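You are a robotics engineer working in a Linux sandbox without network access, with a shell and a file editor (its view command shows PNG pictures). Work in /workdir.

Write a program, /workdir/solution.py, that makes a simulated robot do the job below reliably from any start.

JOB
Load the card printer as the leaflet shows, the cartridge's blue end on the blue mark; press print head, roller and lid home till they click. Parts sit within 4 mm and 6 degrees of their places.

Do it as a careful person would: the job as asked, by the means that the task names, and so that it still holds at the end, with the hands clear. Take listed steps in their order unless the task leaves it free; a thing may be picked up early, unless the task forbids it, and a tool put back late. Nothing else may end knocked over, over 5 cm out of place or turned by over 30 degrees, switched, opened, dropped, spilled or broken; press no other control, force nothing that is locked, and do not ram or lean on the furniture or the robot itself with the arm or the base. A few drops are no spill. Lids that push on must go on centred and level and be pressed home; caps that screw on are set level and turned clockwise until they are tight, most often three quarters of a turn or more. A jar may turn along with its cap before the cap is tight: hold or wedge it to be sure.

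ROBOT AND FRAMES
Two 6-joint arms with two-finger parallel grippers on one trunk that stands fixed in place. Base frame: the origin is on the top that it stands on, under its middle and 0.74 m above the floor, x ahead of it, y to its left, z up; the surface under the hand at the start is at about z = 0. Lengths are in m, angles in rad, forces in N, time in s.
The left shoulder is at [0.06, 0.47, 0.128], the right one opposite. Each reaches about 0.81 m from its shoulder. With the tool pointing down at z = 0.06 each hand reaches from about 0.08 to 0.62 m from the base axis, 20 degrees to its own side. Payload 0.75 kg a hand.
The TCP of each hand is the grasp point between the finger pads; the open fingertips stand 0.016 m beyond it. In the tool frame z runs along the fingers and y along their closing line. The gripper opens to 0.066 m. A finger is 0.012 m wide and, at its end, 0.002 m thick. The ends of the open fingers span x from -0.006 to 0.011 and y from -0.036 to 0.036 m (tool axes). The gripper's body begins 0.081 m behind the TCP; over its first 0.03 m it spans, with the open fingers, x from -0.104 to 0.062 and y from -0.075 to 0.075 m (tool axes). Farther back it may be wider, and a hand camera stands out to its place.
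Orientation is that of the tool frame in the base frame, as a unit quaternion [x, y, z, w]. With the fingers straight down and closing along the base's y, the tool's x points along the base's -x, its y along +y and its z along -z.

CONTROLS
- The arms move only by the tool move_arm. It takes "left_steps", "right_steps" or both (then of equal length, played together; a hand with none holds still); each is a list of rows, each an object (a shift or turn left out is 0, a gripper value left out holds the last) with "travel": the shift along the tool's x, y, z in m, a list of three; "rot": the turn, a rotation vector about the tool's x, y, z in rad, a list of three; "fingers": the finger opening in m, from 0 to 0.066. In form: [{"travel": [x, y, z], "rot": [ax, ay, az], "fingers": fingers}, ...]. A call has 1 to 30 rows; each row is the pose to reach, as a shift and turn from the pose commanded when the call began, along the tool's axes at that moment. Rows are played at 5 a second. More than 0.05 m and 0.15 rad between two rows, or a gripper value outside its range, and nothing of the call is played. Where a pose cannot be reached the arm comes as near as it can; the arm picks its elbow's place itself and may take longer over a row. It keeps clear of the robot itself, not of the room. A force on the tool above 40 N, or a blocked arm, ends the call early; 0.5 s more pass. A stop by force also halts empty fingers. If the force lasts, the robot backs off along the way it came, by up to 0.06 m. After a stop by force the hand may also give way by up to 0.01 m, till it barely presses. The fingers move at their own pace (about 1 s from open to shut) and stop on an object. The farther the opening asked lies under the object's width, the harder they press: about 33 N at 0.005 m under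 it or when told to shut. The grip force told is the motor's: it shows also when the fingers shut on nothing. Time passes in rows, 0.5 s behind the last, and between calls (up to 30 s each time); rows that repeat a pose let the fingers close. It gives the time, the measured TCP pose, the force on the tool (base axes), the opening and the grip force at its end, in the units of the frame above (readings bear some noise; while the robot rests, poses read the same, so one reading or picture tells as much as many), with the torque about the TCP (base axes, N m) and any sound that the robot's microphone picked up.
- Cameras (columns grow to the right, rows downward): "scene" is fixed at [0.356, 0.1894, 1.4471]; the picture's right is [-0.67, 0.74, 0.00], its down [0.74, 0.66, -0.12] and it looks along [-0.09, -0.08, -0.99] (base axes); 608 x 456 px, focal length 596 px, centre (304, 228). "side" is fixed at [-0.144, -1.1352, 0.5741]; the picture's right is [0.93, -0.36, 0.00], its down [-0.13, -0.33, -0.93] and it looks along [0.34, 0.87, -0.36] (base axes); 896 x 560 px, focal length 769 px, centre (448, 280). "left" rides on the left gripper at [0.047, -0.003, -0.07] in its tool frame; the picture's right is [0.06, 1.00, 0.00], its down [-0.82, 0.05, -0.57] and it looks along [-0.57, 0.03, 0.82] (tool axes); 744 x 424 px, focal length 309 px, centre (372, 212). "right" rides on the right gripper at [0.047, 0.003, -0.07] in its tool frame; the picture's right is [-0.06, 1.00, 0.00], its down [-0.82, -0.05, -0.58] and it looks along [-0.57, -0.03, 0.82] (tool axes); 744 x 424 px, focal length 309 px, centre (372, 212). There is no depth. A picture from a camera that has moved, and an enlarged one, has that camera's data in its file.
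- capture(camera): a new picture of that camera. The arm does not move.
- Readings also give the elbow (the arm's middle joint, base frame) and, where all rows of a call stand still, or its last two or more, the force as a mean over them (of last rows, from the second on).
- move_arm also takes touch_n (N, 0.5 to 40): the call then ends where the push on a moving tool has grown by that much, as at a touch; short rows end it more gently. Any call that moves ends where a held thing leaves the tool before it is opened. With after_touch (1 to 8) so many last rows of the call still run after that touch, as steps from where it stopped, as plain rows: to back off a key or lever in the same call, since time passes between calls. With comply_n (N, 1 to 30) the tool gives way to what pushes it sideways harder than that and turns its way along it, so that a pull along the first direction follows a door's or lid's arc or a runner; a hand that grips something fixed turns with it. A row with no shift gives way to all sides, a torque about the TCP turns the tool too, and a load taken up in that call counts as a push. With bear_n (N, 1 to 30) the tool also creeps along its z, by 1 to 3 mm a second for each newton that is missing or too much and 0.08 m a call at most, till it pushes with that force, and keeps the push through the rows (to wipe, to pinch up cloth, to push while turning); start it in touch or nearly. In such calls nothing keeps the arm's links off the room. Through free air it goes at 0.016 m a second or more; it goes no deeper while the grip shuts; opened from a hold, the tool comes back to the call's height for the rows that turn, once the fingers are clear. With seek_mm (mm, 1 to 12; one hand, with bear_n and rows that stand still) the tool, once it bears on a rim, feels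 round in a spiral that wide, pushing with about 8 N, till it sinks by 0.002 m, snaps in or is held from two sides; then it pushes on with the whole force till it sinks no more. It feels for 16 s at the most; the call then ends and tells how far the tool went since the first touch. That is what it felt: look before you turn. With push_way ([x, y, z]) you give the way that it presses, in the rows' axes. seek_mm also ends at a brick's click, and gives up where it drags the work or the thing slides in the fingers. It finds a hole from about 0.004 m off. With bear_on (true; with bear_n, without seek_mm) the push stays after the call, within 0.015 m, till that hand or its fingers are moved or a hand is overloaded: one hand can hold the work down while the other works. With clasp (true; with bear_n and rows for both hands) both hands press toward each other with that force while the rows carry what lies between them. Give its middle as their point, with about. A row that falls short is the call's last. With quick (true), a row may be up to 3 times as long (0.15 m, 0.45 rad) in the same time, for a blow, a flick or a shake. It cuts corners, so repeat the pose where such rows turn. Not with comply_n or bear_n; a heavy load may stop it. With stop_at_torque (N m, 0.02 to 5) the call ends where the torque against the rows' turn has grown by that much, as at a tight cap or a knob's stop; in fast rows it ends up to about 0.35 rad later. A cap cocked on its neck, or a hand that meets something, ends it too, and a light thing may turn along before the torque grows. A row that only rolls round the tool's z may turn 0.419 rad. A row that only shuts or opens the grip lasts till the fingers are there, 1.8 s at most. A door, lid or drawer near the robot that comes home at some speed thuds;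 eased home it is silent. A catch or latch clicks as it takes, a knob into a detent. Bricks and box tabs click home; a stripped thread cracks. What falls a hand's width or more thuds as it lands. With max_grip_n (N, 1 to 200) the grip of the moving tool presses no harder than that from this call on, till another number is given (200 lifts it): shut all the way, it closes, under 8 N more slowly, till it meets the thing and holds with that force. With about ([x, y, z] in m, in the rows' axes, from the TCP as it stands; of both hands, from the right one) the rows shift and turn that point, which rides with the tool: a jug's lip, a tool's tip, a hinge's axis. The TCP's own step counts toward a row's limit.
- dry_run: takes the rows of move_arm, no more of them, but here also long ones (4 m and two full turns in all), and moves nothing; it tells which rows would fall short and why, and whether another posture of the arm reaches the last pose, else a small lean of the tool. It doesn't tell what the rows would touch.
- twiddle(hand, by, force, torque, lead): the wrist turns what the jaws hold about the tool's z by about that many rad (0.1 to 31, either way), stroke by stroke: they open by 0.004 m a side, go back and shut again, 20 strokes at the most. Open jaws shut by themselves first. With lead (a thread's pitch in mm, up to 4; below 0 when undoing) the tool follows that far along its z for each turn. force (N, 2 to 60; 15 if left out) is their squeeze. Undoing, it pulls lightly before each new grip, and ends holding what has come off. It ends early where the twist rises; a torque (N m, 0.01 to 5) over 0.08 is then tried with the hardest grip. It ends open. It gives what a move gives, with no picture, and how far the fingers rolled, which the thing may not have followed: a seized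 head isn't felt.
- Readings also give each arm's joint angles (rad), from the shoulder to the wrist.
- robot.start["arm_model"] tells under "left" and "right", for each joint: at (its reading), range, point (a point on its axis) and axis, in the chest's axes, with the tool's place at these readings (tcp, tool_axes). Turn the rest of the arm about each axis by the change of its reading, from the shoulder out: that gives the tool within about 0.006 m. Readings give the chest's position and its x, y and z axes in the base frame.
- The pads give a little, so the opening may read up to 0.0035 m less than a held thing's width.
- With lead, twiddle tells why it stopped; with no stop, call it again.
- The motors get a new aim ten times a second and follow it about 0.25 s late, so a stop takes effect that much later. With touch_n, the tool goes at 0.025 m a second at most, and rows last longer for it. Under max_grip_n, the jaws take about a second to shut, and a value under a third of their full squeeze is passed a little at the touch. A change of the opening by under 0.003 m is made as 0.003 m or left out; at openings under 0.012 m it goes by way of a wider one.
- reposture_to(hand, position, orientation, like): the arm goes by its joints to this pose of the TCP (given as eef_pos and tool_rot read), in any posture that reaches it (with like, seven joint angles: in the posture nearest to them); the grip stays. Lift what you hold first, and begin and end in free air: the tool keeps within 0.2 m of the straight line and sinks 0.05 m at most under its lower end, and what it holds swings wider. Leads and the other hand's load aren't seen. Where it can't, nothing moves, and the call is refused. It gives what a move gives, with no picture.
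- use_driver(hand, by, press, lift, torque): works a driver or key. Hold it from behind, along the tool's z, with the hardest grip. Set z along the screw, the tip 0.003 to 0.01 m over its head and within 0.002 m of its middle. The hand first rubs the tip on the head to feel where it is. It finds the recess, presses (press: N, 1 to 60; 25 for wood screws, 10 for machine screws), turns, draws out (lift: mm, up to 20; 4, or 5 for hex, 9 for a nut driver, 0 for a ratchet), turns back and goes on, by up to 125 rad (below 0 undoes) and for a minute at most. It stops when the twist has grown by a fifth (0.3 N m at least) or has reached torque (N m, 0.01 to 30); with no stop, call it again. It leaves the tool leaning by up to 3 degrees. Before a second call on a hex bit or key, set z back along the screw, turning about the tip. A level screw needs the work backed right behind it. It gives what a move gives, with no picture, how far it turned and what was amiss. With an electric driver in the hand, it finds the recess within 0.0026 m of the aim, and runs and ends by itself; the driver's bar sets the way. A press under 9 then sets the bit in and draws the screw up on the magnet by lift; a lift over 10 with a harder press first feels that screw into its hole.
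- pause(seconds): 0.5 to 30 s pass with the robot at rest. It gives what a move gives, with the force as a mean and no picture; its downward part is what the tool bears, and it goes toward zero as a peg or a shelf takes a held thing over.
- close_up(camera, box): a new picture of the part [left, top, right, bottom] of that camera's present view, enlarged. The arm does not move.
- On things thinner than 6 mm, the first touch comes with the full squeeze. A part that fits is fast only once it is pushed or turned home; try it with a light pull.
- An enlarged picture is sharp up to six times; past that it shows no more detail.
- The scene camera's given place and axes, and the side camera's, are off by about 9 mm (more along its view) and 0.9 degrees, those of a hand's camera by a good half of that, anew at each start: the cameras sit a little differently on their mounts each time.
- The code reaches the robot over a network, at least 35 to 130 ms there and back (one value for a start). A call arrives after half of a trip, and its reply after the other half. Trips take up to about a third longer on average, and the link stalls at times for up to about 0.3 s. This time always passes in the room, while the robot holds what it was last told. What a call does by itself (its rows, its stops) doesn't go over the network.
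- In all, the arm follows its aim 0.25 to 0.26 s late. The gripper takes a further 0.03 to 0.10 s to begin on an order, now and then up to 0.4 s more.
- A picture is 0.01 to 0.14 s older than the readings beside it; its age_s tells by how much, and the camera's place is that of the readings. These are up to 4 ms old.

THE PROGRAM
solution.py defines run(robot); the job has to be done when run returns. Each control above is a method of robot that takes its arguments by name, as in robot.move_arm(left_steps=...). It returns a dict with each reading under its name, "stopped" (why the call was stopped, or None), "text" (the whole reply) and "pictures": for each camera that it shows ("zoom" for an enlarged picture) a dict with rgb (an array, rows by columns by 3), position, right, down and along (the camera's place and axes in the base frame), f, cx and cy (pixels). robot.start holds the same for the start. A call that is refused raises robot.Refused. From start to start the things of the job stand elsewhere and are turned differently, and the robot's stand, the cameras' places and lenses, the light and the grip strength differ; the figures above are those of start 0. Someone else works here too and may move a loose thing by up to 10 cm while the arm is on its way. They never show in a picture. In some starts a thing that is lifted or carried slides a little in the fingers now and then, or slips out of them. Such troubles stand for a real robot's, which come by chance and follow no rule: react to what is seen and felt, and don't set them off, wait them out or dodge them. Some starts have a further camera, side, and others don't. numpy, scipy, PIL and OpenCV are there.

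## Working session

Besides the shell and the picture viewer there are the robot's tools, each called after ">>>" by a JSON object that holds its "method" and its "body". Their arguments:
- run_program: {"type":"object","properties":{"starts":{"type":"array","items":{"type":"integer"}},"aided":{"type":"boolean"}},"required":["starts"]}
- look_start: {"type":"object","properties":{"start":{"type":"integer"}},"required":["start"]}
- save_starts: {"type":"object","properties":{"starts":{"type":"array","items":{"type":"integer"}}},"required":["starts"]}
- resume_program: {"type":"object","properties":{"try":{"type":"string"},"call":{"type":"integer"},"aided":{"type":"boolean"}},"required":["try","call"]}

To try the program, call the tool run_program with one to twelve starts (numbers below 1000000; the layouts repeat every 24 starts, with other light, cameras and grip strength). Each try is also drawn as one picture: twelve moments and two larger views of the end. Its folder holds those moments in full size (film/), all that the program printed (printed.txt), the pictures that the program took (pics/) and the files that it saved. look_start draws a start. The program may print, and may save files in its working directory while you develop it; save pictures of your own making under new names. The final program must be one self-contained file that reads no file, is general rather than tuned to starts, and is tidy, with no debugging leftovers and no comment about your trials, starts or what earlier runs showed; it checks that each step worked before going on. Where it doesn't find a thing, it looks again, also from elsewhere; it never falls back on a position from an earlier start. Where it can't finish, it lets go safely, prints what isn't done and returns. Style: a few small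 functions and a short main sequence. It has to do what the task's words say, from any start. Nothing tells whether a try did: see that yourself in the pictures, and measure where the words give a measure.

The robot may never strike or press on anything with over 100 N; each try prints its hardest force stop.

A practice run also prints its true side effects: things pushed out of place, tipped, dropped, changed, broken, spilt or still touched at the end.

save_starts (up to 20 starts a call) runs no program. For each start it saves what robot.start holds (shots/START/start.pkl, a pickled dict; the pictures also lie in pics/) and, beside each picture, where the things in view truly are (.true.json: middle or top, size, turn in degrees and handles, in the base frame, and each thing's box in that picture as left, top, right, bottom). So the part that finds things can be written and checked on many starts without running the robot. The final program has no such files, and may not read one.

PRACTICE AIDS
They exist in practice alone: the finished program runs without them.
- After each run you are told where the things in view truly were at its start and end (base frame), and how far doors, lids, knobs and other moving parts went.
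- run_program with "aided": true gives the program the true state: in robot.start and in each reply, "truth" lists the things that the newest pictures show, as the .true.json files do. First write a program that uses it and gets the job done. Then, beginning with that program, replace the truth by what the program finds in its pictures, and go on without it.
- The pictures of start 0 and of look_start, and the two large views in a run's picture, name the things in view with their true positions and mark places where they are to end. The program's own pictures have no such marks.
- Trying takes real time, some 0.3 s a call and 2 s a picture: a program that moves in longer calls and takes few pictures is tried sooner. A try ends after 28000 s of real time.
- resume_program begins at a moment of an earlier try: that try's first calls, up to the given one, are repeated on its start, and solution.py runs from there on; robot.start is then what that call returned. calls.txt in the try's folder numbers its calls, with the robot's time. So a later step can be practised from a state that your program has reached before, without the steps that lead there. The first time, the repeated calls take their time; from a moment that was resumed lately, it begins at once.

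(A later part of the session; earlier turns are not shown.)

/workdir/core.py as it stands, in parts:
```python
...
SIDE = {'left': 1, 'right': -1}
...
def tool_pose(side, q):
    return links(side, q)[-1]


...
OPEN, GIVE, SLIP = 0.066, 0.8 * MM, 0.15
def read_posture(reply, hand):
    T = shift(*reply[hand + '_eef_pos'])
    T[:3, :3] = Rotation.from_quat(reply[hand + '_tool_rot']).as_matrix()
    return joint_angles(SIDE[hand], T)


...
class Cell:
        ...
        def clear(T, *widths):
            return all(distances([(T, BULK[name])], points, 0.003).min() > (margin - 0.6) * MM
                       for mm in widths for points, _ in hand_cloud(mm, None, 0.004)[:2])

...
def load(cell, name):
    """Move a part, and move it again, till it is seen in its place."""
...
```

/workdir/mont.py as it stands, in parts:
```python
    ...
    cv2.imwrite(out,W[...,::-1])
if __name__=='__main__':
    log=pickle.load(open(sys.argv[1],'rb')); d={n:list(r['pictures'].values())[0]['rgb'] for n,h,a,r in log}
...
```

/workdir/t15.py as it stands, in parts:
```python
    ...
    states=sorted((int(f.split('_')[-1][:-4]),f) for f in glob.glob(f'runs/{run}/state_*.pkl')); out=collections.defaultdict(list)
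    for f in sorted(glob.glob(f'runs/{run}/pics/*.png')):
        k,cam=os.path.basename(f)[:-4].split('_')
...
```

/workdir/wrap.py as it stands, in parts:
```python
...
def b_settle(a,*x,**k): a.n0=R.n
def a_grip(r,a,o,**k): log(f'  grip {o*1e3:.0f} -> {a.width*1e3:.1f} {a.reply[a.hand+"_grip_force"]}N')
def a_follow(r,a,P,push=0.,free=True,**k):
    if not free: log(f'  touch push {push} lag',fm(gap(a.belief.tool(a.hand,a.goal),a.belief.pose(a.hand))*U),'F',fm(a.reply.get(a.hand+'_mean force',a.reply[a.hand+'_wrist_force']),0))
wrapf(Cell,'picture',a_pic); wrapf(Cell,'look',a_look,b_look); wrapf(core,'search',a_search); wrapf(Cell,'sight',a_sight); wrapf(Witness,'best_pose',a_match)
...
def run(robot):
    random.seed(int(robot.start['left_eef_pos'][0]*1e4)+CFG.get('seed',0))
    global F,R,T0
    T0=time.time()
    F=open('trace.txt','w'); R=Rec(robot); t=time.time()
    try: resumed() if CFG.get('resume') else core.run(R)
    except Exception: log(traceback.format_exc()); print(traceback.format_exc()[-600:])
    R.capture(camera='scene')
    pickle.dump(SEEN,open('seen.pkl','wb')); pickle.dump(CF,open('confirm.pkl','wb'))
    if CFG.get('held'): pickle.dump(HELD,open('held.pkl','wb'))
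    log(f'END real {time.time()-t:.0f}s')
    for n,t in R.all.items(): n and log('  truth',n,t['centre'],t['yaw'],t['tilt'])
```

View /workdir/v1.png

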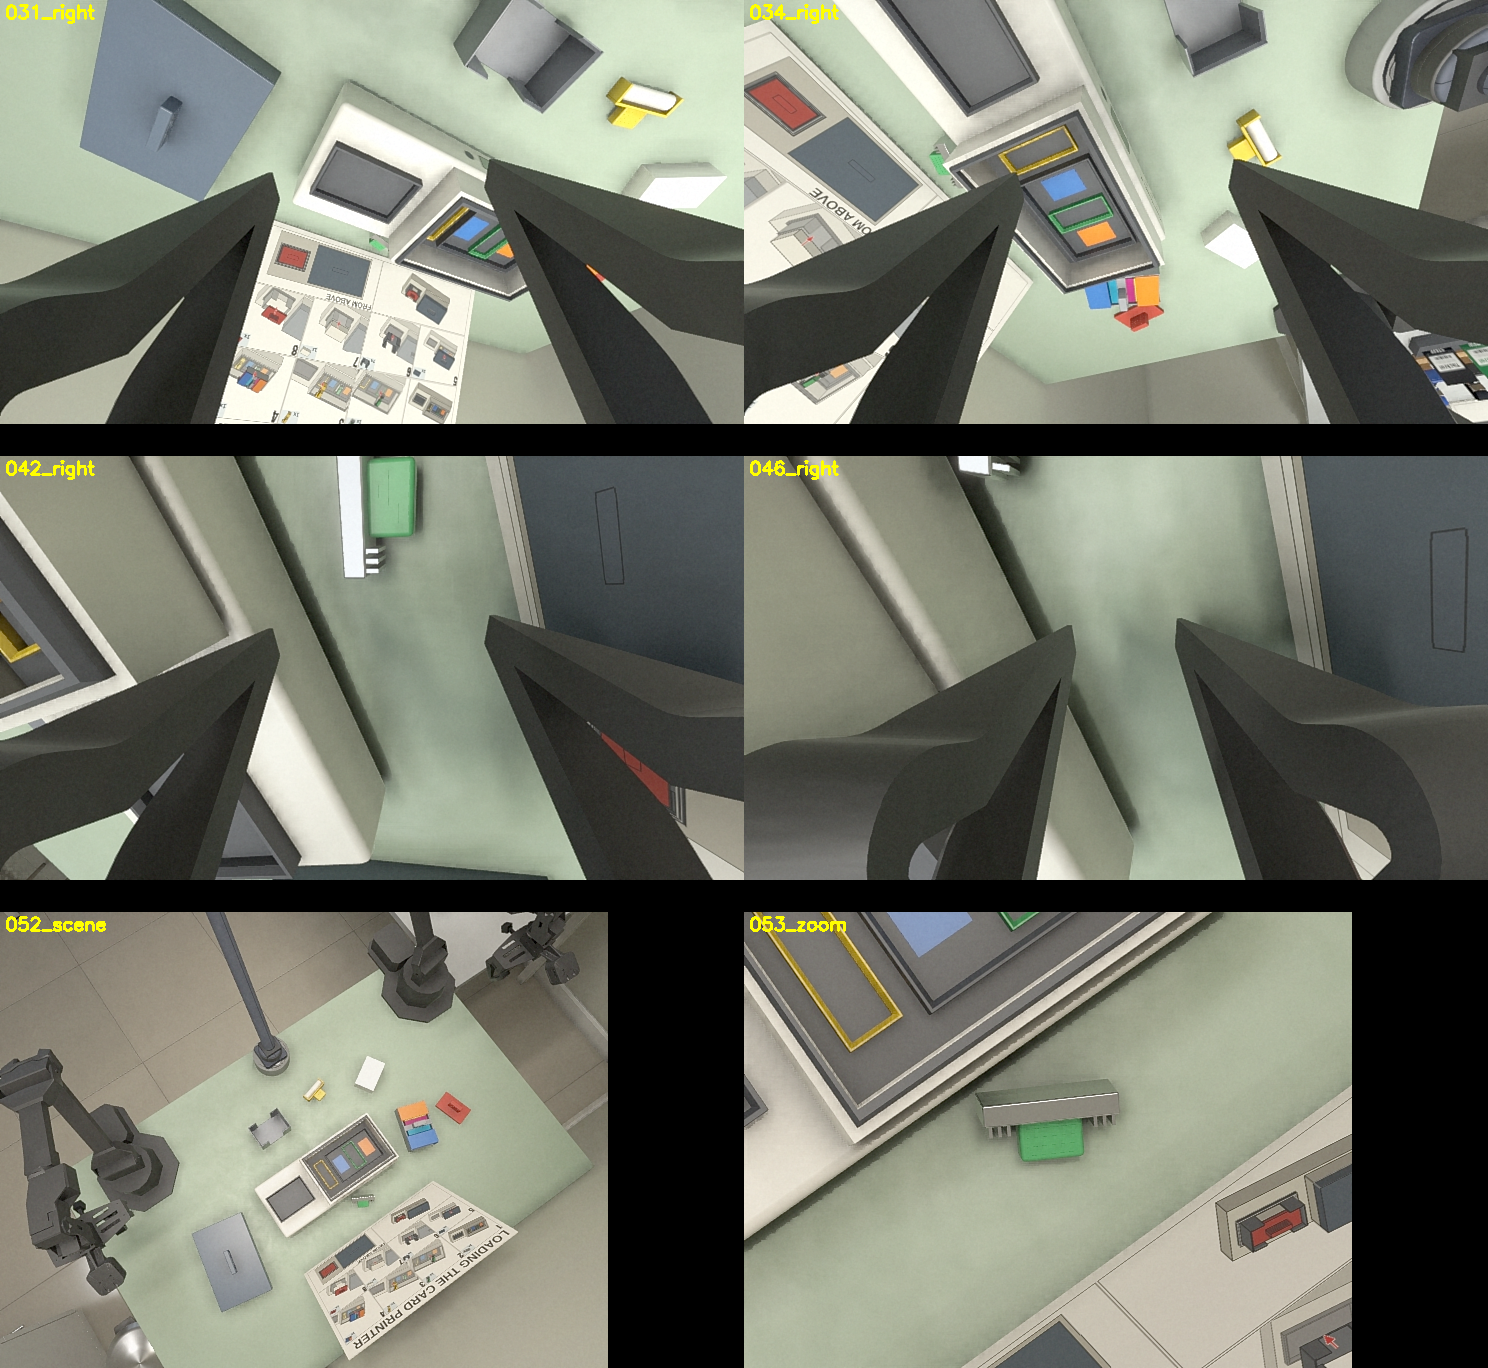

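View /workdir/v2.png

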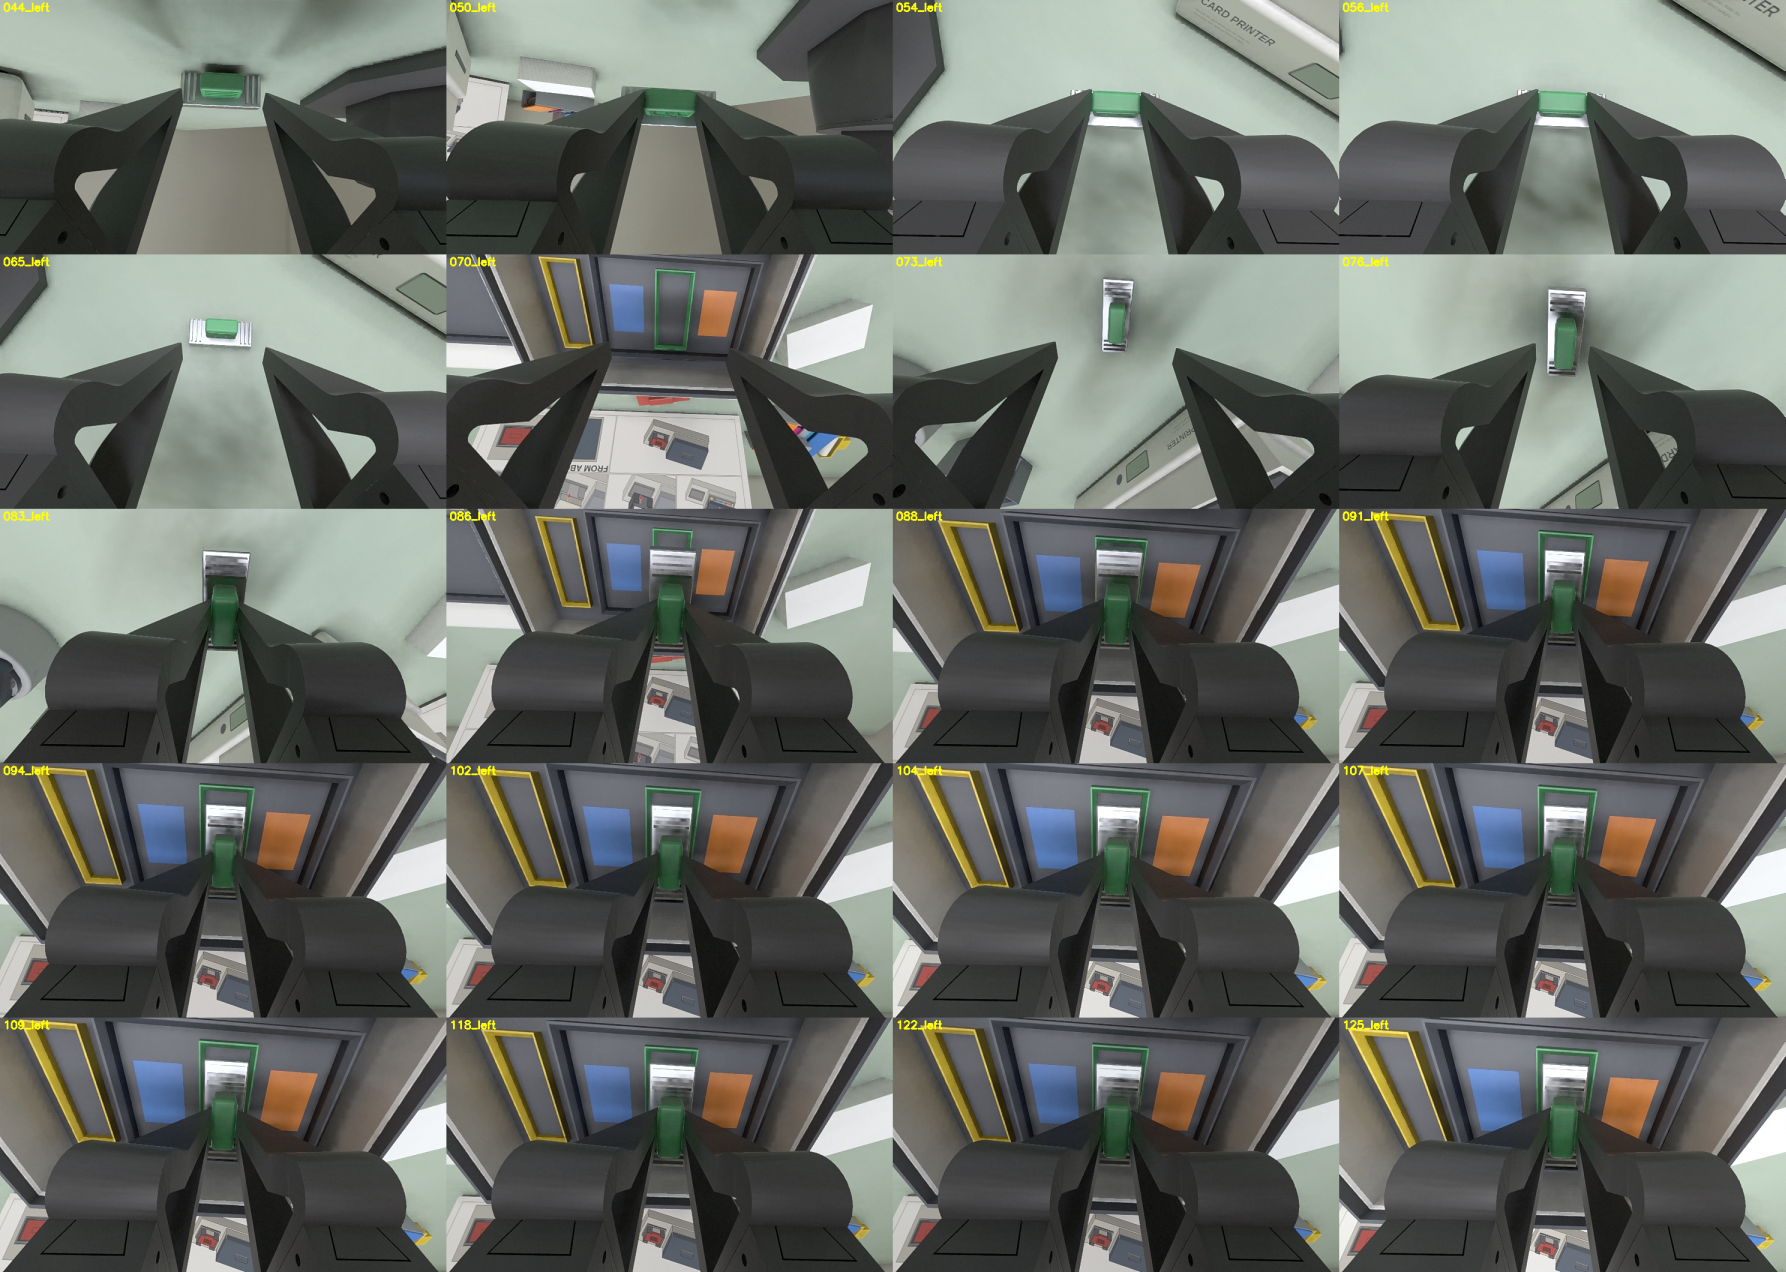

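```bash
cd /workdir && head -30 rp1.py; echo ...; head -20 rp3.py; cat runs/048_start622539/pics/076_left.json; ls runs/048_start622539/pics | head -20; cat src/c_vision.py
```

```text
# replay of run 028 start 21's hopper pictures
from wrap import *
import wrap, glob
class Pics:
    def __init__(s,run): s.run=run; s.start=pickle.load(open('shots/21/start.pkl','rb')); s.n=0; s.t=0; s.raw={}; s.truth={}; s.all={}
    def capture(s,camera):
        f=glob.glob(f'{s.run}/pics/{s.n:03d}_*.png')[0]; d=json.load(open(f[:-3]+'json')); d['rgb']=cv2.imread(f)[...,::-1].copy()
        return {'pictures':{camera:d}}
R=wrap.R=Pics('/workdir/runs/028_start21'); wrap.F=sys.stdout; wrap.CFG.clear()
c,name=restore('/workdir/runs/030_start21/state_239.pkl'); c.robot=R; wrap.C=c
os.makedirs('runs/rp',exist_ok=True); os.chdir('runs/rp'); arm=c.arms['right']; b=c.belief
def look(n,w,*a):
    R.n=n; arm.width=w; return c.look('right',*a)
def rel(): print('   hopper off seat',fm(gap(b.pose('printer')@seat_near(c,'hopper',b.pose('hopper')),b.pose('hopper'))*U))
move=core.plan(c,'hopper',[])
look(306,.066); b.loosen('hopper',spreads((3,3,.7),(.3,.3,2))); look(309,.066,'hopper'); look(312,.021)
c.hold('hopper',arm,inv(move.grasp.tool))
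for n in (318,320,322,325,327,329,331,333,337,339,342,344,346,348,350,352,354): look(n,.0023)
b.put('hopper','printer',seat_near(c,'hopper',b.pose('hopper')),spreads(1.5,2))
pickle.dump(b,open('b358.pkl','wb'))
look(358,.021); rel(); print(seated(c,'hopper'))
look(406,.066); rel(); look(408,.066); rel()
ims=[]
for n,w in ((358,.021),(406,.066),(408,.066)):
    c.belief=b=pickle.load(open('b358.pkl','rb'))
    b.put('hopper','printer',seat_near(c,'hopper',b.pose('hopper')),spreads(.5,.5))
    R.n=n; arm.width=w; v=c.picture('right')
    for m in ('printer','lid'): c.check_on(m,v)
    M,doubt=b.expect('hopper',v.camera); sh=SHAPES['hopper']; H=c.hiders('hopper',v)
    for D in (3*doubt,doubt+np.diag(FALLEN**2),doubt+2*np.diag(FALLEN**2)):
...
exec(open('rp1.py').read().split("c.hold('hopper'")[0])
hold=inv(move.grasp.tool); c.hold('hopper',arm,hold); ims=[]
for n,G in ((325,(0,0,0)),(325,(-1,-3,9)),(325,(0,0,-9)),(327,(0,0,20)),(327,(0,0,-12)),(327,(-2,0,-18))):
    R.n=n; arm.width=.0023; v=c.picture('right'); shape,part=SHAPES['hopper'],inv(PAD)@hold
    pads=b.relate('right',v.camera)[0]@PAD
    doubt = adjoint(inv(part)) * core.HELD ** 2 @ adjoint(inv(part)).T
    M=pads@shift(G[0]*MM,0,G[1]*MM)@turn(1,G[2]*DEG)@part
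    s,N,_=search(shape,v,[M],doubt,(),None); print(n,G,f'{s:.2f}',fm(untwist(inv(pads)@N@inv(part))*U))
    ims.append(draw('hopper',v,N,draw('hopper',v,M,col=(255,255,0))))
mont(ims,'/workdir/v.png',2,scale=1)
{"position": [0.1254, 0.2419, 0.1265], "right": [0.7929, 0.6055, -0.068], "down": [0.5391, -0.6451, 0.5415], "along": [0.284, -0.466, -0.8379], "f": 309.2, "cx": 372.0, "cy": 212.0, "age_s": 0.018}000_left.json
000_left.png
000_right.json
000_right.png
000_scene.json
000_scene.png
000_side.json
000_side.png
001_scene.json
001_scene.png
002_left.json
002_left.png
003_right.json
003_right.png
007_scene.json
007_scene.png
008_zoom.json
008_zoom.png
010_zoom.json
010_zoom.png
# ---------------------------------------------------------------- finding things in pictures

class View:
    """One picture of the named camera, made ready for matching. `free` marks what nothing hides."""

    def __init__(self, camera, rgb, f, centre, up, table, free=None):
        self.camera, self.rgb, self.f, self.centre, self.up, self.table = camera, rgb, f, np.array(centre), up, table
        self.free = np.ones(rgb.shape[:2], np.uint8) if free is None else free
        self.smooth = cv2.GaussianBlur(rgb.astype(np.float32), (0, 0), 0.7)
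        self.tone, self.smaller = np.sqrt(self.smooth / 255 + 0.02), {}

    def colours(self):
        """For each colour, a map of how well the pixels agree with it; the table's colour sets the white balance."""
        smooth, table = self.smooth, self.table
        gains = np.array([0.87, 1, 0.89]) * table[1] / table
        glare = (smooth.max(2) > 232) & (smooth.min(2) > np.clip(1.2 * table[2], 195, 235))
        r, g, b = np.log(np.where(glare[..., None], 255, smooth * gains) + 10).transpose(2, 0, 1)
        cues = (r - g, g - b, (r + g + b) / 3 - np.log(0.92 * table[1] + 10))
        colours = np.ones((BEHIND + 1,) + g.shape, np.float32)
        for layer, bounds in zip(colours, COLOURS.values()):
            for cue, (low, high), soft in zip(cues, bounds, (0.07, 0.07, 0.25)):
                layer *= np.clip(0.7 + np.minimum(cue - low, high - cue) / soft, 0, 1)
        return colours

    def afresh(self, table):
        """This view without its large maps, which are made again for that table colour when they are needed."""
        return View(self.camera, self.rgb, self.f, self.centre, self.up, table, self.free)

    def grid(self, step):
        h, w = self.free.shape
        return np.mgrid[step // 2:w:step, step // 2:h:step].T.astype(float)

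    def ground(self, uv, pose):
        """Where the rays through these pixels meet the table's plane, if the camera is at that pose."""
        rays = self.rays(uv) @ pose[:3, :3].T
        return pose[:3, 3] - rays * pose[2, 3] / rays[:, 2:].clip(None, -0.01)

    def pixels(self, points):
        return self.centre + self.f * points[..., :2] / np.maximum(points[..., 2:], 1e-3)

    def rays(self, uv):
        return np.concatenate([(uv - self.centre) / self.f, np.ones_like(uv[..., :1])], -1)

    def at(self, uv):
        h, w = self.free.shape
        return np.round(uv[..., 1]).astype(int).clip(0, h - 1), np.round(uv[..., 0]).astype(int).clip(0, w - 1)

    def shows(self, uv, hidden_too=False):
        inside = (uv > 2).all(-1) & (uv < np.array(self.free.shape[::-1]) - 3).all(-1)
        return inside & (hidden_too | (self.free[self.at(uv)] > 0))

    def blank(self, points, grow=3):
        """Mark the outline of these points (camera frame) as hidden."""
        ahead, behind = points[points[:, 2] > 0.005], points[points[:, 2] <= 0.005]
        if len(ahead) == 0:
            return
        cuts = [a + (b - a) * (a[2] - 0.005) / (a[2] - b[2]) for a in ahead for b in behind]
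        hull = cv2.convexHull(self.pixels(np.array([*ahead, *cuts])).clip(-30000, 30000).astype(np.int32))
        cv2.fillConvexPoly(self.free, hull, 0)
        cv2.polylines(self.free, [hull], True, 0, 2 * grow)

    def shrunk(self, k):
        """This view at 1/k of its size, with a map of edges for each of eight directions."""
        if k not in self.smaller:
            h, w = np.array(self.free.shape) // k
            rgb, free = (cv2.resize(a[:h * k, :w * k], (w, h), interpolation=cv2.INTER_AREA)
                         for a in (self.rgb, self.free))
            small = View(self.camera, rgb, self.f / k, (self.centre + 0.5) / k - 0.5, self.up, self.table, free)
            gx, gy = cv2.Sobel(small.tone, -1, 1, 0) / 4, cv2.Sobel(small.tone, -1, 0, 1) / 4
            slopes = [norm(gx * np.cos(a) + gy * np.sin(a), axis=2) for a in np.arange(8) * np.pi / 8]
            clear = [(slopes[i] - slopes[i - 4] - 0.01).clip(0).astype(np.float32) for i in range(8)]
            small.edges = [cv2.GaussianBlur(cv2.dilate(g / (g + 0.04), np.ones((3, 3))), (0, 0), 0.8) for g in clear]
            self.smaller[k] = small
        return self.smaller[k]


def crowding(uv, normal, pitch):
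    """How many edge points fall on the same piece of the picture as each one, as those of a wall seen edge on do."""
    du, dv = uv[:, :1] - uv[:, 0], uv[:, 1:] - uv[:, 1]
    return ((abs(du * normal[:, :1] + dv * normal[:, 1:]) < 1.5) & (np.hypot(du, dv) < 1.5 + pitch / 2)).sum(1)


def seen_edges(shape, view, M, others=(), whole=False):
    """The shape's edge points that show at pose M (camera frame): points, pixels, normals, weights."""
    eye = inv(M)[:3, 3]
    points, sharp, along, weight = shape.outline(eye)
    ahead = apply(M, points)
    uv = view.pixels(ahead)
    k = np.flatnonzero((weight > 0) & (ahead[:, 2] > 0.02) & (whole | view.shows(uv)))
    k = k[shape.cast(eye, sharp[k], -0.25 * MM)[0] > 1]
    for other, B in others:
        k = k[other.cast(inv(B)[:3, 3], apply(inv(B), ahead[k]), MM)[0] > 1]
    step = unit(view.pixels(apply(M, points[k] + along[k] * MM)) - uv[k])
    normal = step[:, ::-1] * [-1, 1]
    crowd = crowding(uv[k], normal, shape.pitch * MM * view.f / ahead[k, 2:]) if shape.thin else 1
    return points[k], uv[k], normal, weight[k] / crowd


def shown(shape, view, M, others):
    """The share of a shape's edges that the view should show if it is at M."""
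    if not view.shows(view.pixels(apply(M, shape.edges[::5, :3])), True).any():
        return 0.
    return seen_edges(shape, view, M, others)[3].sum() / (seen_edges(shape, view, M, (), True)[3].sum() + 1)


def tints_at(shape, view, M, uv, grow=0.):
    """The colours due at these pixels; a steep white face takes on the colour of what is around it."""
    _, tints, axes = shape.cast(inv(M)[:3, 3], apply(inv(M), view.rays(uv)), grow)
    return np.where((tints == TINT['white']) & (abs(view.up @ M[:3, :3])[axes] < 0.4), ANY, tints)


def edge_candidates(shape, view, M, uv, normal, reach):
    """Across each edge point: the offsets (pixels) of the likeliest edges in the picture, and how likely they are."""
    steps = np.arange(-reach - 2, reach + 3)
    line = uv[:, None] + steps[:, None] * normal[:, None]
    beside = normal[:, None, ::-1] * [2, -2]
    tone = sum(cv2.remap(view.tone, (line + k * beside).astype(np.float32), None, cv2.INTER_LINEAR,
                         borderMode=cv2.BORDER_REPLICATE) for k in (-1, 0, 1)) / 3
    slope = norm(tone[:, 2:] - tone[:, :-2], axis=2)
    before, here, after = slope[:, :-2], slope[:, 1:-1], slope[:, 2:]
    peak = (here >= before) & (here > after)
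    offsets = steps[2:-2] + peak * 0.5 * (after - before) / np.maximum(2 * here - before - after, 1e-6)
    a, b = (tints_at(shape, view, M, uv + k * normal)[:, None] for k in (-2, 2))
    rows, columns = view.at(line)
    like_a, like_b = view.colours[a, rows, columns], view.colours[b, rows, columns]
    side_a = np.where((a >= ANY) & (b < ANY), 1 - 0.8 * like_b[:, :-4], like_a[:, :-4])
    side_b = np.where((b >= ANY) & (a < ANY), 1 - 0.8 * like_a[:, 4:], like_b[:, 4:])
    likely = peak * ((here - 0.012) / (here + 0.03)).clip(0) * (0.35 + 0.65 * side_a) * (0.35 + 0.65 * side_b)
    best = np.argsort(-likely, axis=1)[:, :5]
    return np.take_along_axis(offsets, best, 1), np.take_along_axis(likely, best, 1), np.where(a == b, 0.5, 1)[:, 0]


def fit(shape, view, M, prior, doubt, others, reaches):
    """Lay the shape's edges on the picture's, from pose M (camera frame); `doubt` is the covariance of the prior pose.

    Gives the pose, a score and the information that the picture holds on the pose.
    """
    stiff, random = inv(doubt), np.random.default_rng(0)
    for reach in reaches:
        points, uv, normal, weight = seen_edges(shape, view, M, others)
        if len(points) < 12:
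            return M, 0., 0 * stiff
        offsets, likely, worth = edge_candidates(shape, view, M, uv, normal, reach)
        weight = weight * worth
        ahead = apply(M, points)
        push = np.c_[normal, -(normal * ahead[:, :2]).sum(1) / ahead[:, 2]] * view.f / ahead[:, 2:] @ M[:3, :3]
        J, away = np.c_[push, np.cross(points, push)], untwist(inv(prior) @ M)
        weight *= min(1, 60 / weight.sum())
        spread = np.linalg.cholesky(inv(J.T @ J / len(J) * 6 / (0.45 * reach) ** 2 + stiff))
        x = random.normal(size=(40 if reach > 3 else 1, 6)) @ spread.T
        x[0] = 0
        for blur in np.r_[np.geomspace(max(0.25 * reach, 0.8), 0.8, 7), 0.8]:
            match = likely * np.exp(-0.5 * ((offsets - (x @ J.T)[..., None]) / blur) ** 2)
            share = weight[:, None] * match / (match.sum(2, keepdims=True) + 0.15) / blur ** 2
            H = (J.T * share.sum(2)[:, None]) @ J + stiff
            x = np.linalg.solve(H, ((share * offsets).sum(2) @ J - stiff @ away)[..., None])[..., 0]
        best = np.argmax(0.5 * np.log(match.sum(2) + 0.15) @ weight - 0.5 * ((x + away) @ stiff * (x + away)).sum(1))
        M = M @ twist(x[best])
    return M, match[best].max(1) @ weight / weight.sum(), H[best] - stiff


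def apparent_size(shape, view, M):
    return min(norm(np.diff(shape.bounds(), axis=0)) * view.f / norm(apply(M, shape.bounds().mean(0))), 500)


def slide(shape, view, M, radius, others=(), behind='table'):
    """Slide the shape's picture at pose M by up to `radius` (m at its distance): the best score and pixel shift."""
    k = max(1, int(apparent_size(shape, view, M) / 70))
    small = view.shrunk(k)
    r = int(min(radius * small.f / max(apply(M, shape.bounds().mean(0))[2], 0.05), 60)) + 1
    _, uv, normal, weight = seen_edges(shape, small, M, others, True)
    near = np.flatnonzero((uv > -r).all(1) & (uv < np.array(small.free.shape[::-1]) + r).all(1))
    uv, normal, weight = (a[near[::1 + len(near) // 300]] for a in (uv, normal, weight))
    if len(uv) < 12:
        return -1., np.zeros(2)
    spots = np.vstack([uv + s * normal for s in (-2.5, 2.5)] + [uv[::2] + s * normal[::2] for s in (-7, 7)])
    tints = tints_at(shape, small, M, spots)
    tints[tints == BEHIND] = TINT[behind]
    bins = np.round(np.arctan2(normal[:, 1], normal[:, 0]) / np.pi * 8).astype(int) % 8
    layers = [(small.edges[b], uv[bins == b], weight[bins == b] / weight.sum(), 0.3) for b in set(bins)]
    groups = set(tints) - {ANY}
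    layers += [(small.colours[t], spots[tints == t], np.full((tints == t).sum(), 1 / (tints == t).sum() / len(groups)),
                0.5 if t == TINT[behind] else 0.25) for t in groups]
    low = np.floor(spots.min(0)).astype(int) - r - 1
    extent = tuple(int(v) for v in np.ceil(spots.max(0)).astype(int) + r + 2 - low)
    window = np.float32([[1, 0, -low[0]], [0, 1, -low[1]]])
    free = cv2.warpAffine(small.free, window, extent) > 0
    total = 0
    for layer, where, share, unseen in layers:
        layer = np.where(free, cv2.warpAffine(layer, window, extent), np.float32(unseen))
        for (u, v), s in zip(np.round(where).astype(int) - low - r, share.astype(np.float32)):
            total = total + s * layer[v:v + 2 * r + 1, u:u + 2 * r + 1]
    v, u = np.unravel_index(total.argmax(), total.shape)
    return total[v, u] / 2, k * np.array([u - r, v - r], float)


def nudged(shape, view, M, doubt, by):
    """The likeliest pose whose picture lies `by` pixels from that of pose M."""
    middle = shape.bounds().mean(0)
    goal = view.pixels(apply(M, middle)) + by
    for _ in range(2):
        here = view.pixels(apply(M, middle))
        J = np.array([view.pixels(apply(M @ twist(x), middle)) - here for x in np.eye(6) * 1e-5]).T * 1e5
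        M = M @ twist(doubt @ J.T @ np.linalg.solve(J @ doubt @ J.T + np.eye(2), goal - here))
    return M


def guesses_around(shape, M, doubt):
    """Poses near M, so spread that one of them looks like the true one but for a shift across the picture."""
    middle, steps = shift(*shape.bounds().mean(0)), np.zeros((4, 6))
    doubt, ahead = adjoint(inv(middle)) @ doubt @ adjoint(inv(middle)).T, (M @ middle)[:3, 3]
    steps[0, :3], steps[1:, 3:] = ahead @ M[:3, :3] / (0.08 * ahead @ ahead), np.eye(3) / (6 * DEG)
    variances, axes = np.linalg.eigh(steps @ doubt @ steps.T)
    grid = itertools.product(*(np.arange(-n, n + 1) for n in (1.5 * np.sqrt(variances)).astype(int)))
    return [M @ middle @ twist(doubt @ steps.T @ axes @ (k / variances)) @ inv(middle)
            for k in grid if np.square(k) @ (1 / variances) < 2.3]


def overlap(shape, view, M, seen, tints=range(BEHIND)):
    """A function that tells how well the shape's faces of these colours, at a pose near M, cover the map `seen`."""
    outline = view.pixels(apply(M, shape.edges[:, :3])).clip(0, view.free.shape[::-1])
    step = apparent_size(shape, view, M) / 90
    uv = np.mgrid[tuple(slice(a - 40, b + 40, step) for a, b in zip(outline.min(0), outline.max(0)))].T
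    uv = (uv + np.random.default_rng(0).uniform(0, step, uv.shape)).reshape(-1, 2)
    uv = uv[view.shows(uv)]
    seen = seen[view.at(uv)]

    def share(M):
        due = np.isin(tints_at(shape, view, M, uv, -0.4 * MM), tints)
        return seen @ due / (np.maximum(seen, due).sum() + 20)
    return share


def search(shape, view, guesses, doubt, others=(), behind='table', bonus=lambda M: 0):
    """The best match near any of the guessed poses (camera frame): its score, pose and information."""
    lever = adjoint(shift(*-shape.bounds().mean(0)))[:3]
    radius = 2 * np.sqrt(np.linalg.eigvalsh(lever @ doubt @ lever.T)[-1])
    slid = [(*slide(shape, view, M, radius, others, behind), M) for M in guesses]
    found = []
    for _, by, M in sorted(slid, key=lambda item: -item[0] - bonus(item[2]))[:3 + len(slid) // 40]:
        reach = int(np.clip(apparent_size(shape, view, M) / 18, 4, 14))
        start = nudged(shape, view, M, doubt, by)
        M, edges, information = fit(shape, view, start, M, doubt, others, (reach, reach, 4, 3))
        found.append((0.5 * edges + 0.5 * slide(shape, view, M, 0, others, behind)[0], M, information))
    return max(found, key=lambda item: item[0] + bonus(item[1]))
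```

```bash
cd /workdir && cat > rp4.py <<'EOF'
"""Replay an unaided run from its pictures: rp4.py RUN LASTPIC [click after pics ...] -> runs/rp/"""
from wrap import *
import wrap, glob
class End(BaseException): pass
def loadpic(f):
    d=json.load(open(f[:-3]+'json')); d['rgb']=cv2.imread(f)[...,::-1].copy(); return d
class Pics:
    Refused=KeyError
    def __init__(s,run,last,clicks):
        s.files=sorted(glob.glob(f'{run}/pics/*.png')); s.last=last; s.clicks=clicks
        st=int(run.split('start')[-1].strip('/')); s.start=pickle.load(open(f'/workdir/shots/{st}/start.pkl','rb'))
        s.files=[f for f in s.files if '/000_' not in f]; s.n=0; s.t=0; s.raw={}; s.truth={}; s.all={}; s.w={h:.066 for h in SIDE}
    def next(s,kind):
        if not s.files: raise End
        f=s.files.pop(0); s.n=int(f.split('/')[-1][:3])
        if s.n>s.last: raise End
        if kind not in f.split('/')[-1]: print('DIVERGED',f,kind); raise End
        return {'pictures':{kind:loadpic(f)}}
    def capture(s,camera): return s.next(camera)
    def close_up(s,camera,box): return s.next('zoom')
    def move_arm(s,**k):
        h='left' if 'left_steps' in k else 'right'; a=wrap.C.arms[h]; rows=k[h+'_steps']
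        if 'fingers' in rows[0]: s.w[h]=rows[0]['fingers'] or a.grasp.thickness-GIVE
        T=tool_pose(a.side,a.goal)
        return {h+'_eef_pos':T[:3,3],h+'_tool_rot':Rotation.from_matrix(T[:3,:3]).as_quat(),h+'_width':s.w[h],'text':'heard: snap'*(s.n in s.clicks),'stopped':None,h+'_grip_force':0,h+'_wrist_force':[0,0,0]}
def replay(run,last,clicks=()):
    R=wrap.R=Pics(os.path.abspath(run),last,clicks); wrap.F=sys.stdout; wrap.CFG.clear()
    os.makedirs('/workdir/runs/rp',exist_ok=True); os.chdir('/workdir/runs/rp')
    try: core.run(R)
    except End: pass
    os.chdir('/workdir'); return wrap.C
if __name__=='__main__': replay(sys.argv[1],int(sys.argv[2]),[int(a) for a in sys.argv[3:]])
EOF
```

```text
(no output)
```

>>> {"method": "save_starts", "body": {"starts": [622539,949280,777770,934680,426751]}}

```text
shots/622539: start.pkl, pics/000_scene.true.json, pics/000_right.true.json, pics/000_left.true.json, pics/000_side.true.json
shots/949280: start.pkl, pics/000_scene.true.json, pics/000_right.true.json, pics/000_left.true.json, pics/000_side.true.json
shots/777770: start.pkl, pics/000_scene.true.json, pics/000_right.true.json, pics/000_left.true.json, pics/000_side.true.json
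shots/934680: start.pkl, pics/000_scene.true.json, pics/000_right.true.json, pics/000_left.true.json, pics/000_side.true.json
shots/426751: start.pkl, pics/000_scene.true.json, pics/000_right.true.json, pics/000_left.true.json, pics/000_side.true.json
```

```bash
cd /workdir && (python3 rp4.py runs/048_start622539 125 2>&1 | grep -v "touch\|settle\|grip " | cut -c1-190 > /tmp/a.txt &  python3 rp4.py runs/048_start949280 125 2>&1 | grep -v "touch\|settle\|grip " | cut -c1-190 > /tmp/b.txt; wait); cat /tmp/a.txt /tmp/b.txt; grep -A32 "PLAN head left 12" runs/049_start622539/trace.txt | cut -c1-170 | grep -v "touch\|settle\|grip "
```

```text
[22]  look1 scene ?pri49 ?pri48 ?pri23 ?pri31 pri49/2 ?lea50 ?lea50 ?lea77 ?lea77 lea79/7 ?hea75 ?rol71 ?car74 ?car74 ?lid72 ?hop58 ?hop38 ?hop22 ?pac77 ?pac47 ?pac30 ?wei81 ?wei32 wei81/2 p
[25]  look2 left pri58/20 rol62/2 hop62/4 pac73/0 lea74/1 
[27]  look3 left pri61/5 lid64/1 hop55/0 wei80/2 lea73/1 
[31]  look4 right pri56/5 hea56/3 rol!17/3 car55/18 lid63/10 hop63/2 lea76/0 
[34]  look5 right pri62/5 hea55/1 rol54/1 car67/1 hop62/2 wei81/0 lea76/1 
[37]  look6 scene pri47/0 hea64/0 rol55/3 car68/0 lid68/0 hop66/0 pac81/1 wei66/0 lea72/0 
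[38] STATE
[38] PLAN head left 28  lean 50>40 (0.18 0.32) > (0.15 0.20) tilt 0 t=0
[41]  look7 left hea75/0 rol55/1 
[41] PICK_UP
[44]  look8 left hea71/0 
[44] SET_DOWN
[50]  look9 left H:hea pri73/0 car52/4 pac76/2  inhand (0.0 0.0 0.0 -0.0 -0.0 0.0)
[54]  look10 left H:hea  inhand (-3.2 0.0 3.9 -0.0 -0.0 0.0)
[56]  look11 left H:hea  inhand (-3.2 0.0 3.9 -0.0 -0.0 0.0)
[56] LET_GO
[65]  look12 left ?hea77 hea76/2 
[65] STATE
[65] PLAN head left 12  lean 0>0 (0.15 0.20) > seat t=0
[70]  look13 left pri61/1 pac75/1 wei80/1 lea72/0 
[73]  look14 left hea70/2 
[73] PICK_UP
[76]  look15 left hea66/7 
[76] INSERT
[83]  look16 left H:hea pac66/0  inhand (-0.0 0.0 0.0 0.0 -0.0 0.0)
[86]  look17 left H:hea pri60/0 pac76/0  inhand (-0.0 0.0 0.0 0.0 -0.0 0.0) off (-1.1 -0.9 61.8 0.1 0.1 -0.3)
[88]  look18 left H:hea pri62/1 pac75/0  inhand (-0.0 0.0 0.0 0.0 -0.0 0.0) off (-1.7 -1.3 19.2 -0.2 0.1 -0.0)
[91]  look19 left H:hea pri59/1  inhand (-0.0 0.0 0.0 0.0 -0.0 0.0) off (1.3 0.4 15.4 -0.1 -0.4 0.2)
[94]  look20 left H:hea pri60/0  inhand (-0.0 0.0 0.0 0.0 -0.0 0.0) off (2.0 0.1 15.4 -0.5 -0.7 -0.1)
[102]  look21 left H:hea pri59/0  inhand (-0.0 0.0 0.0 0.0 -0.0 0.0) off (0.9 0.1 12.8 -0.3 -0.2 0.1)
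[102]   line_up -> None off (0.9 0.1 12.8 -0.3 -0.2 0.1)
[104]  look22 left H:hea pri58/1  inhand (-0.0 0.0 0.0 0.0 -0.0 0.0) off (2.0 -0.1 6.9 -0.8 -0.6 -0.1)
[107]  look23 left H:hea pri58/0  inhand (-0.0 0.0 0.0 0.0 -0.0 0.0) off (2.0 -0.3 7.0 -1.0 -0.9 0.3)
[109]  look24 left H:hea pri58/0  inhand (-0.0 0.0 0.0 0.0 -0.0 0.0) off (2.4 -0.5 6.3 -0.8 -0.8 0.4)
[109]   sinks_to -> False off (2.4 -0.5 6.3 -0.8 -0.8 0.4)
[109]   press -> False off (-0.0 0.0 -0.7 -0.0 0.0 -0.0)
[118]  look25 left H:hea pri59/0  inhand (-0.0 0.0 0.0 0.0 -0.0 0.0) off (-1.7 0.8 16.0 0.4 0.3 0.0)
[122]  look26 left H:hea pri58/0  inhand (-0.0 0.0 0.0 0.0 -0.0 0.0) off (-0.1 -0.3 10.2 -0.2 -0.1 0.2)
[122]   line_up -> None off (-0.1 -0.3 10.2 -0.2 -0.1 0.2)
[125]  look27 left H:hea pri59/0  inhand (-0.0 0.0 0.0 0.0 -0.0 0.0) off (-0.5 -0.2 0.0 -0.1 -0.0 0.0)
[125]   sinks_to -> True off (-0.5 -0.2 0.0 -0.1 -0.0 0.0)
[125]   press -> False off (-0.0 0.0 -7.0 -0.0 0.0 -0.0)
[22]  look1 scene ?pri49 ?pri49 ?pri25 ?pri31 pri49/0 ?lea49 ?lea49 ?lea81 ?lea81 lea81/1 ?hea67 ?rol71 ?car72 ?car71 ?lid65 ?lid19 ?hop63 ?hop32 ?hop38 ?pac80 ?pac44 ?pac38 ?wei77 pac80/2 w
[25]  look2 left pri52/2 rol71/1 car74/1 hop67/1 pac87/1 wei82/3 lea78/0 
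[27]  look3 left pri61/2 rol69/0 car72/0 lid69/3 lea75/1 
[31]  look4 right pri58/5 hea66/4 rol71/10 lid73/14 hop65/2 pac61/1 lea70/0 
[34]  look5 right pri61/2 hea71/6 rol68/0 car71/0 hop65/1 pac66/1 wei81/3 lea73/0 
[37]  look6 scene pri49/0 hea63/1 rol54/3 car74/0 lid64/1 hop62/0 pac83/0 wei81/1 lea78/1 
[38] STATE
[38] PLAN head right 14 SKEW lean 16>10 (0.47 -0.07) > (0.13 -0.26) tilt 90 t=0
[42]  look7 right pri47/15 hea60/9 
[42] PICK_UP
[46]  look8 right hea!13/9 
[46] TROUBLE in pick_up : the head has gone
[46] STATE
[46] RECOVER
[46] STATE
[58]  look9 scene pri49/0 rol54/2 car74/0 lid64/1 hop62/0 pac83/0 wei81/0 lea78/1 ?hea59d0 ?hea47d0 ?hea36d0 ?hea57d0 hea64/1 
[58] DRAW_NEAR
[58] DRAW_NEAR
[58] NO PLAN head
[58] DRAW_NEAR
[58] NO PLAN head
[58] DRAW_NEAR
[58] NO PLAN head
[58] DRAW_NEAR
[58] HOPELESS no hand can move the head
HOPELESS no hand can move the head
Not loaded: head, roller, cartridge, lid, hopper, pack, weight (no hand can move the head).
[53] PLAN head left 12  lean 0>0 (0.15 0.20) > seat t=104.9
[57]  look13 left pri61/0 pac75/1 wei81/1 lea72/0 
[59]  look14 left hea69/4  err (2 3 1) tilt 0/0
[59] PICK_UP
[62]  look15 left hea68/11 
[68] INSERT
[69]  look16 left H:hea pac65/0  inhand (0.1 -0.0 -0.7 0.0 -0.0 0.0) ERR (3 1 2) tilt 1/0
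[71]  look17 left H:hea pri61/0 pac77/0  inhand (0.1 -0.0 -0.7 0.0 -0.0 0.0) off (-1.3 -1.3 63.0 -0.0 0.0 -0.3) true (-1 -1 64) -90 1 ERR (4 4 2) tilt 1/0
[73]  look18 left H:hea pri61/1 pac77/0  inhand (0.1 -0.0 -0.7 0.0 -0.0 0.0) off (-0.9 -0.9 18.5 -0.1 0.1 0.1) true (0 -1 20) -90 0 ERR (5 4 2) tilt 0/0
[79]  look19 left H:hea pri57/1  inhand (0.1 -0.0 -0.7 0.0 -0.0 0.0) off (-0.2 -0.0 11.2 -0.0 0.1 0.2) true (0 -0 13) -90 0 ERR (4 4 3) tilt 0/0
[79]   line_up -> None off (-0.2 -0.0 11.2 -0.0 0.1 0.2)
[81]  look20 left H:hea pri59/0  inhand (0.1 -0.0 -0.7 0.0 -0.0 0.0) off (-0.3 -0.1 -0.6 0.0 0.1 -0.1) true (0 -0 1) -90 0 ERR (4 4 3) tilt 0/0
[81]   sinks_to -> True off (-0.3 -0.1 -0.6 0.0 0.1 -0.1)
[84]   TEXT  ['heard: snap']
[84]   press -> True off (-0.1 0.0 -3.0 0.1 -0.2 -0.4)
[84] LET_GO
[88]  look21 left pri61/0 hea65/2 pac79/0 
[88] SEATED head t=172.8
[88] STATE
[88] PLAN roller left 28  lean 50>40 (0.60 0.43) > (0.33 0.48) tilt 0 t=172.8
[92]  look22 left rol67/3 car51/3 pac71/2 lea60/0  err (1 6 0) tilt 90/90
```

```bash
cd /workdir && ls runs/049_start622539/pics | grep png | sed -n 38,46p | tr '\n' ' '; ls runs/049_start949280/pics | grep png | sed -n 26,30p | tr '\n' ' '; python3 rp4.py runs/048_start622539 237 222 2>&1 | grep -v "touch\|settle\|grip " | cut -c1-190 | tail -n +38
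```

```text
087_left.png 089_left.png 096_left.png 098_left.png 106_left.png 112_left.png 115_left.png 121_left.png 124_left.png 037_scene.png 038_scene.png 042_right.png 046_right.png 052_right.png [122]  look26 left H:hea pri58/0  inhand (-0.0 0.0 0.0 0.0 -0.0 0.0) off (-0.1 -0.3 10.2 -0.2 -0.1 0.2)
[122]   line_up -> None off (-0.1 -0.3 10.2 -0.2 -0.1 0.2)
[125]  look27 left H:hea pri59/0  inhand (-0.0 0.0 0.0 0.0 -0.0 0.0) off (-0.5 -0.2 0.0 -0.1 -0.0 0.0)
[125]   sinks_to -> True off (-0.5 -0.2 0.0 -0.1 -0.0 0.0)
[125]   press -> False off (-0.0 0.0 -7.0 -0.0 0.0 -0.0)
[134]  look28 left H:hea pri60/0 pac78/0  inhand (-0.0 0.0 0.0 0.0 -0.0 0.0) off (-1.8 -0.6 18.5 0.2 0.3 -0.3)
[139]  look29 left H:hea pri59/0  inhand (-0.0 0.0 0.0 0.0 -0.0 0.0) off (-0.2 0.0 9.9 -0.1 -0.1 0.0)
[139]   line_up -> None off (-0.2 0.0 9.9 -0.1 -0.1 0.0)
[141]  look30 left H:hea pri59/0  inhand (-0.0 0.0 0.0 0.0 -0.0 0.0) off (-0.6 -0.0 -0.1 -0.1 -0.0 -0.1)
[141]   sinks_to -> True off (-0.6 -0.0 -0.1 -0.1 -0.0 -0.1)
[141]   press -> False off (-0.0 0.0 -7.1 -0.0 0.0 -0.0)
[151]  look31 left H:hea pri59/0  inhand (-0.0 0.0 0.0 0.0 -0.0 0.0) off (-0.4 -1.2 16.6 -0.0 0.1 -0.4)
[151] TROUBLE in insert : the head does not go in
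[151] STATE
[151] RECOVER
[151] SET_DOWN
[155]  look32 left H:hea pri59/0 pac74/0  inhand (-0.0 0.0 0.0 0.0 -0.0 0.0) off (-1.9 -1.9 81.8 -0.1 0.3 -0.1)
[158]  look33 left H:hea  inhand (-0.0 0.0 0.0 0.0 -0.0 0.0)
[161]  look34 left H:hea  inhand (-0.0 0.0 0.0 0.0 -0.0 0.0)
[161] LET_GO
[168]  look35 left hop48/1 ?hea73 hea68/0 
[168] STATE
[168] PLAN head left 28  lean 0>0 (0.17 0.10) > seat t=0
[173]  look36 left pri67/1 hea70/2 pac74/0 wei78/2 
[176]  look37 left pri45/4 hea71/0 
[176] PICK_UP
[179]  look38 left hea63/0 
[179] INSERT
DIVERGED /workdir/runs/048_start622539/pics/189_scene.png left
```

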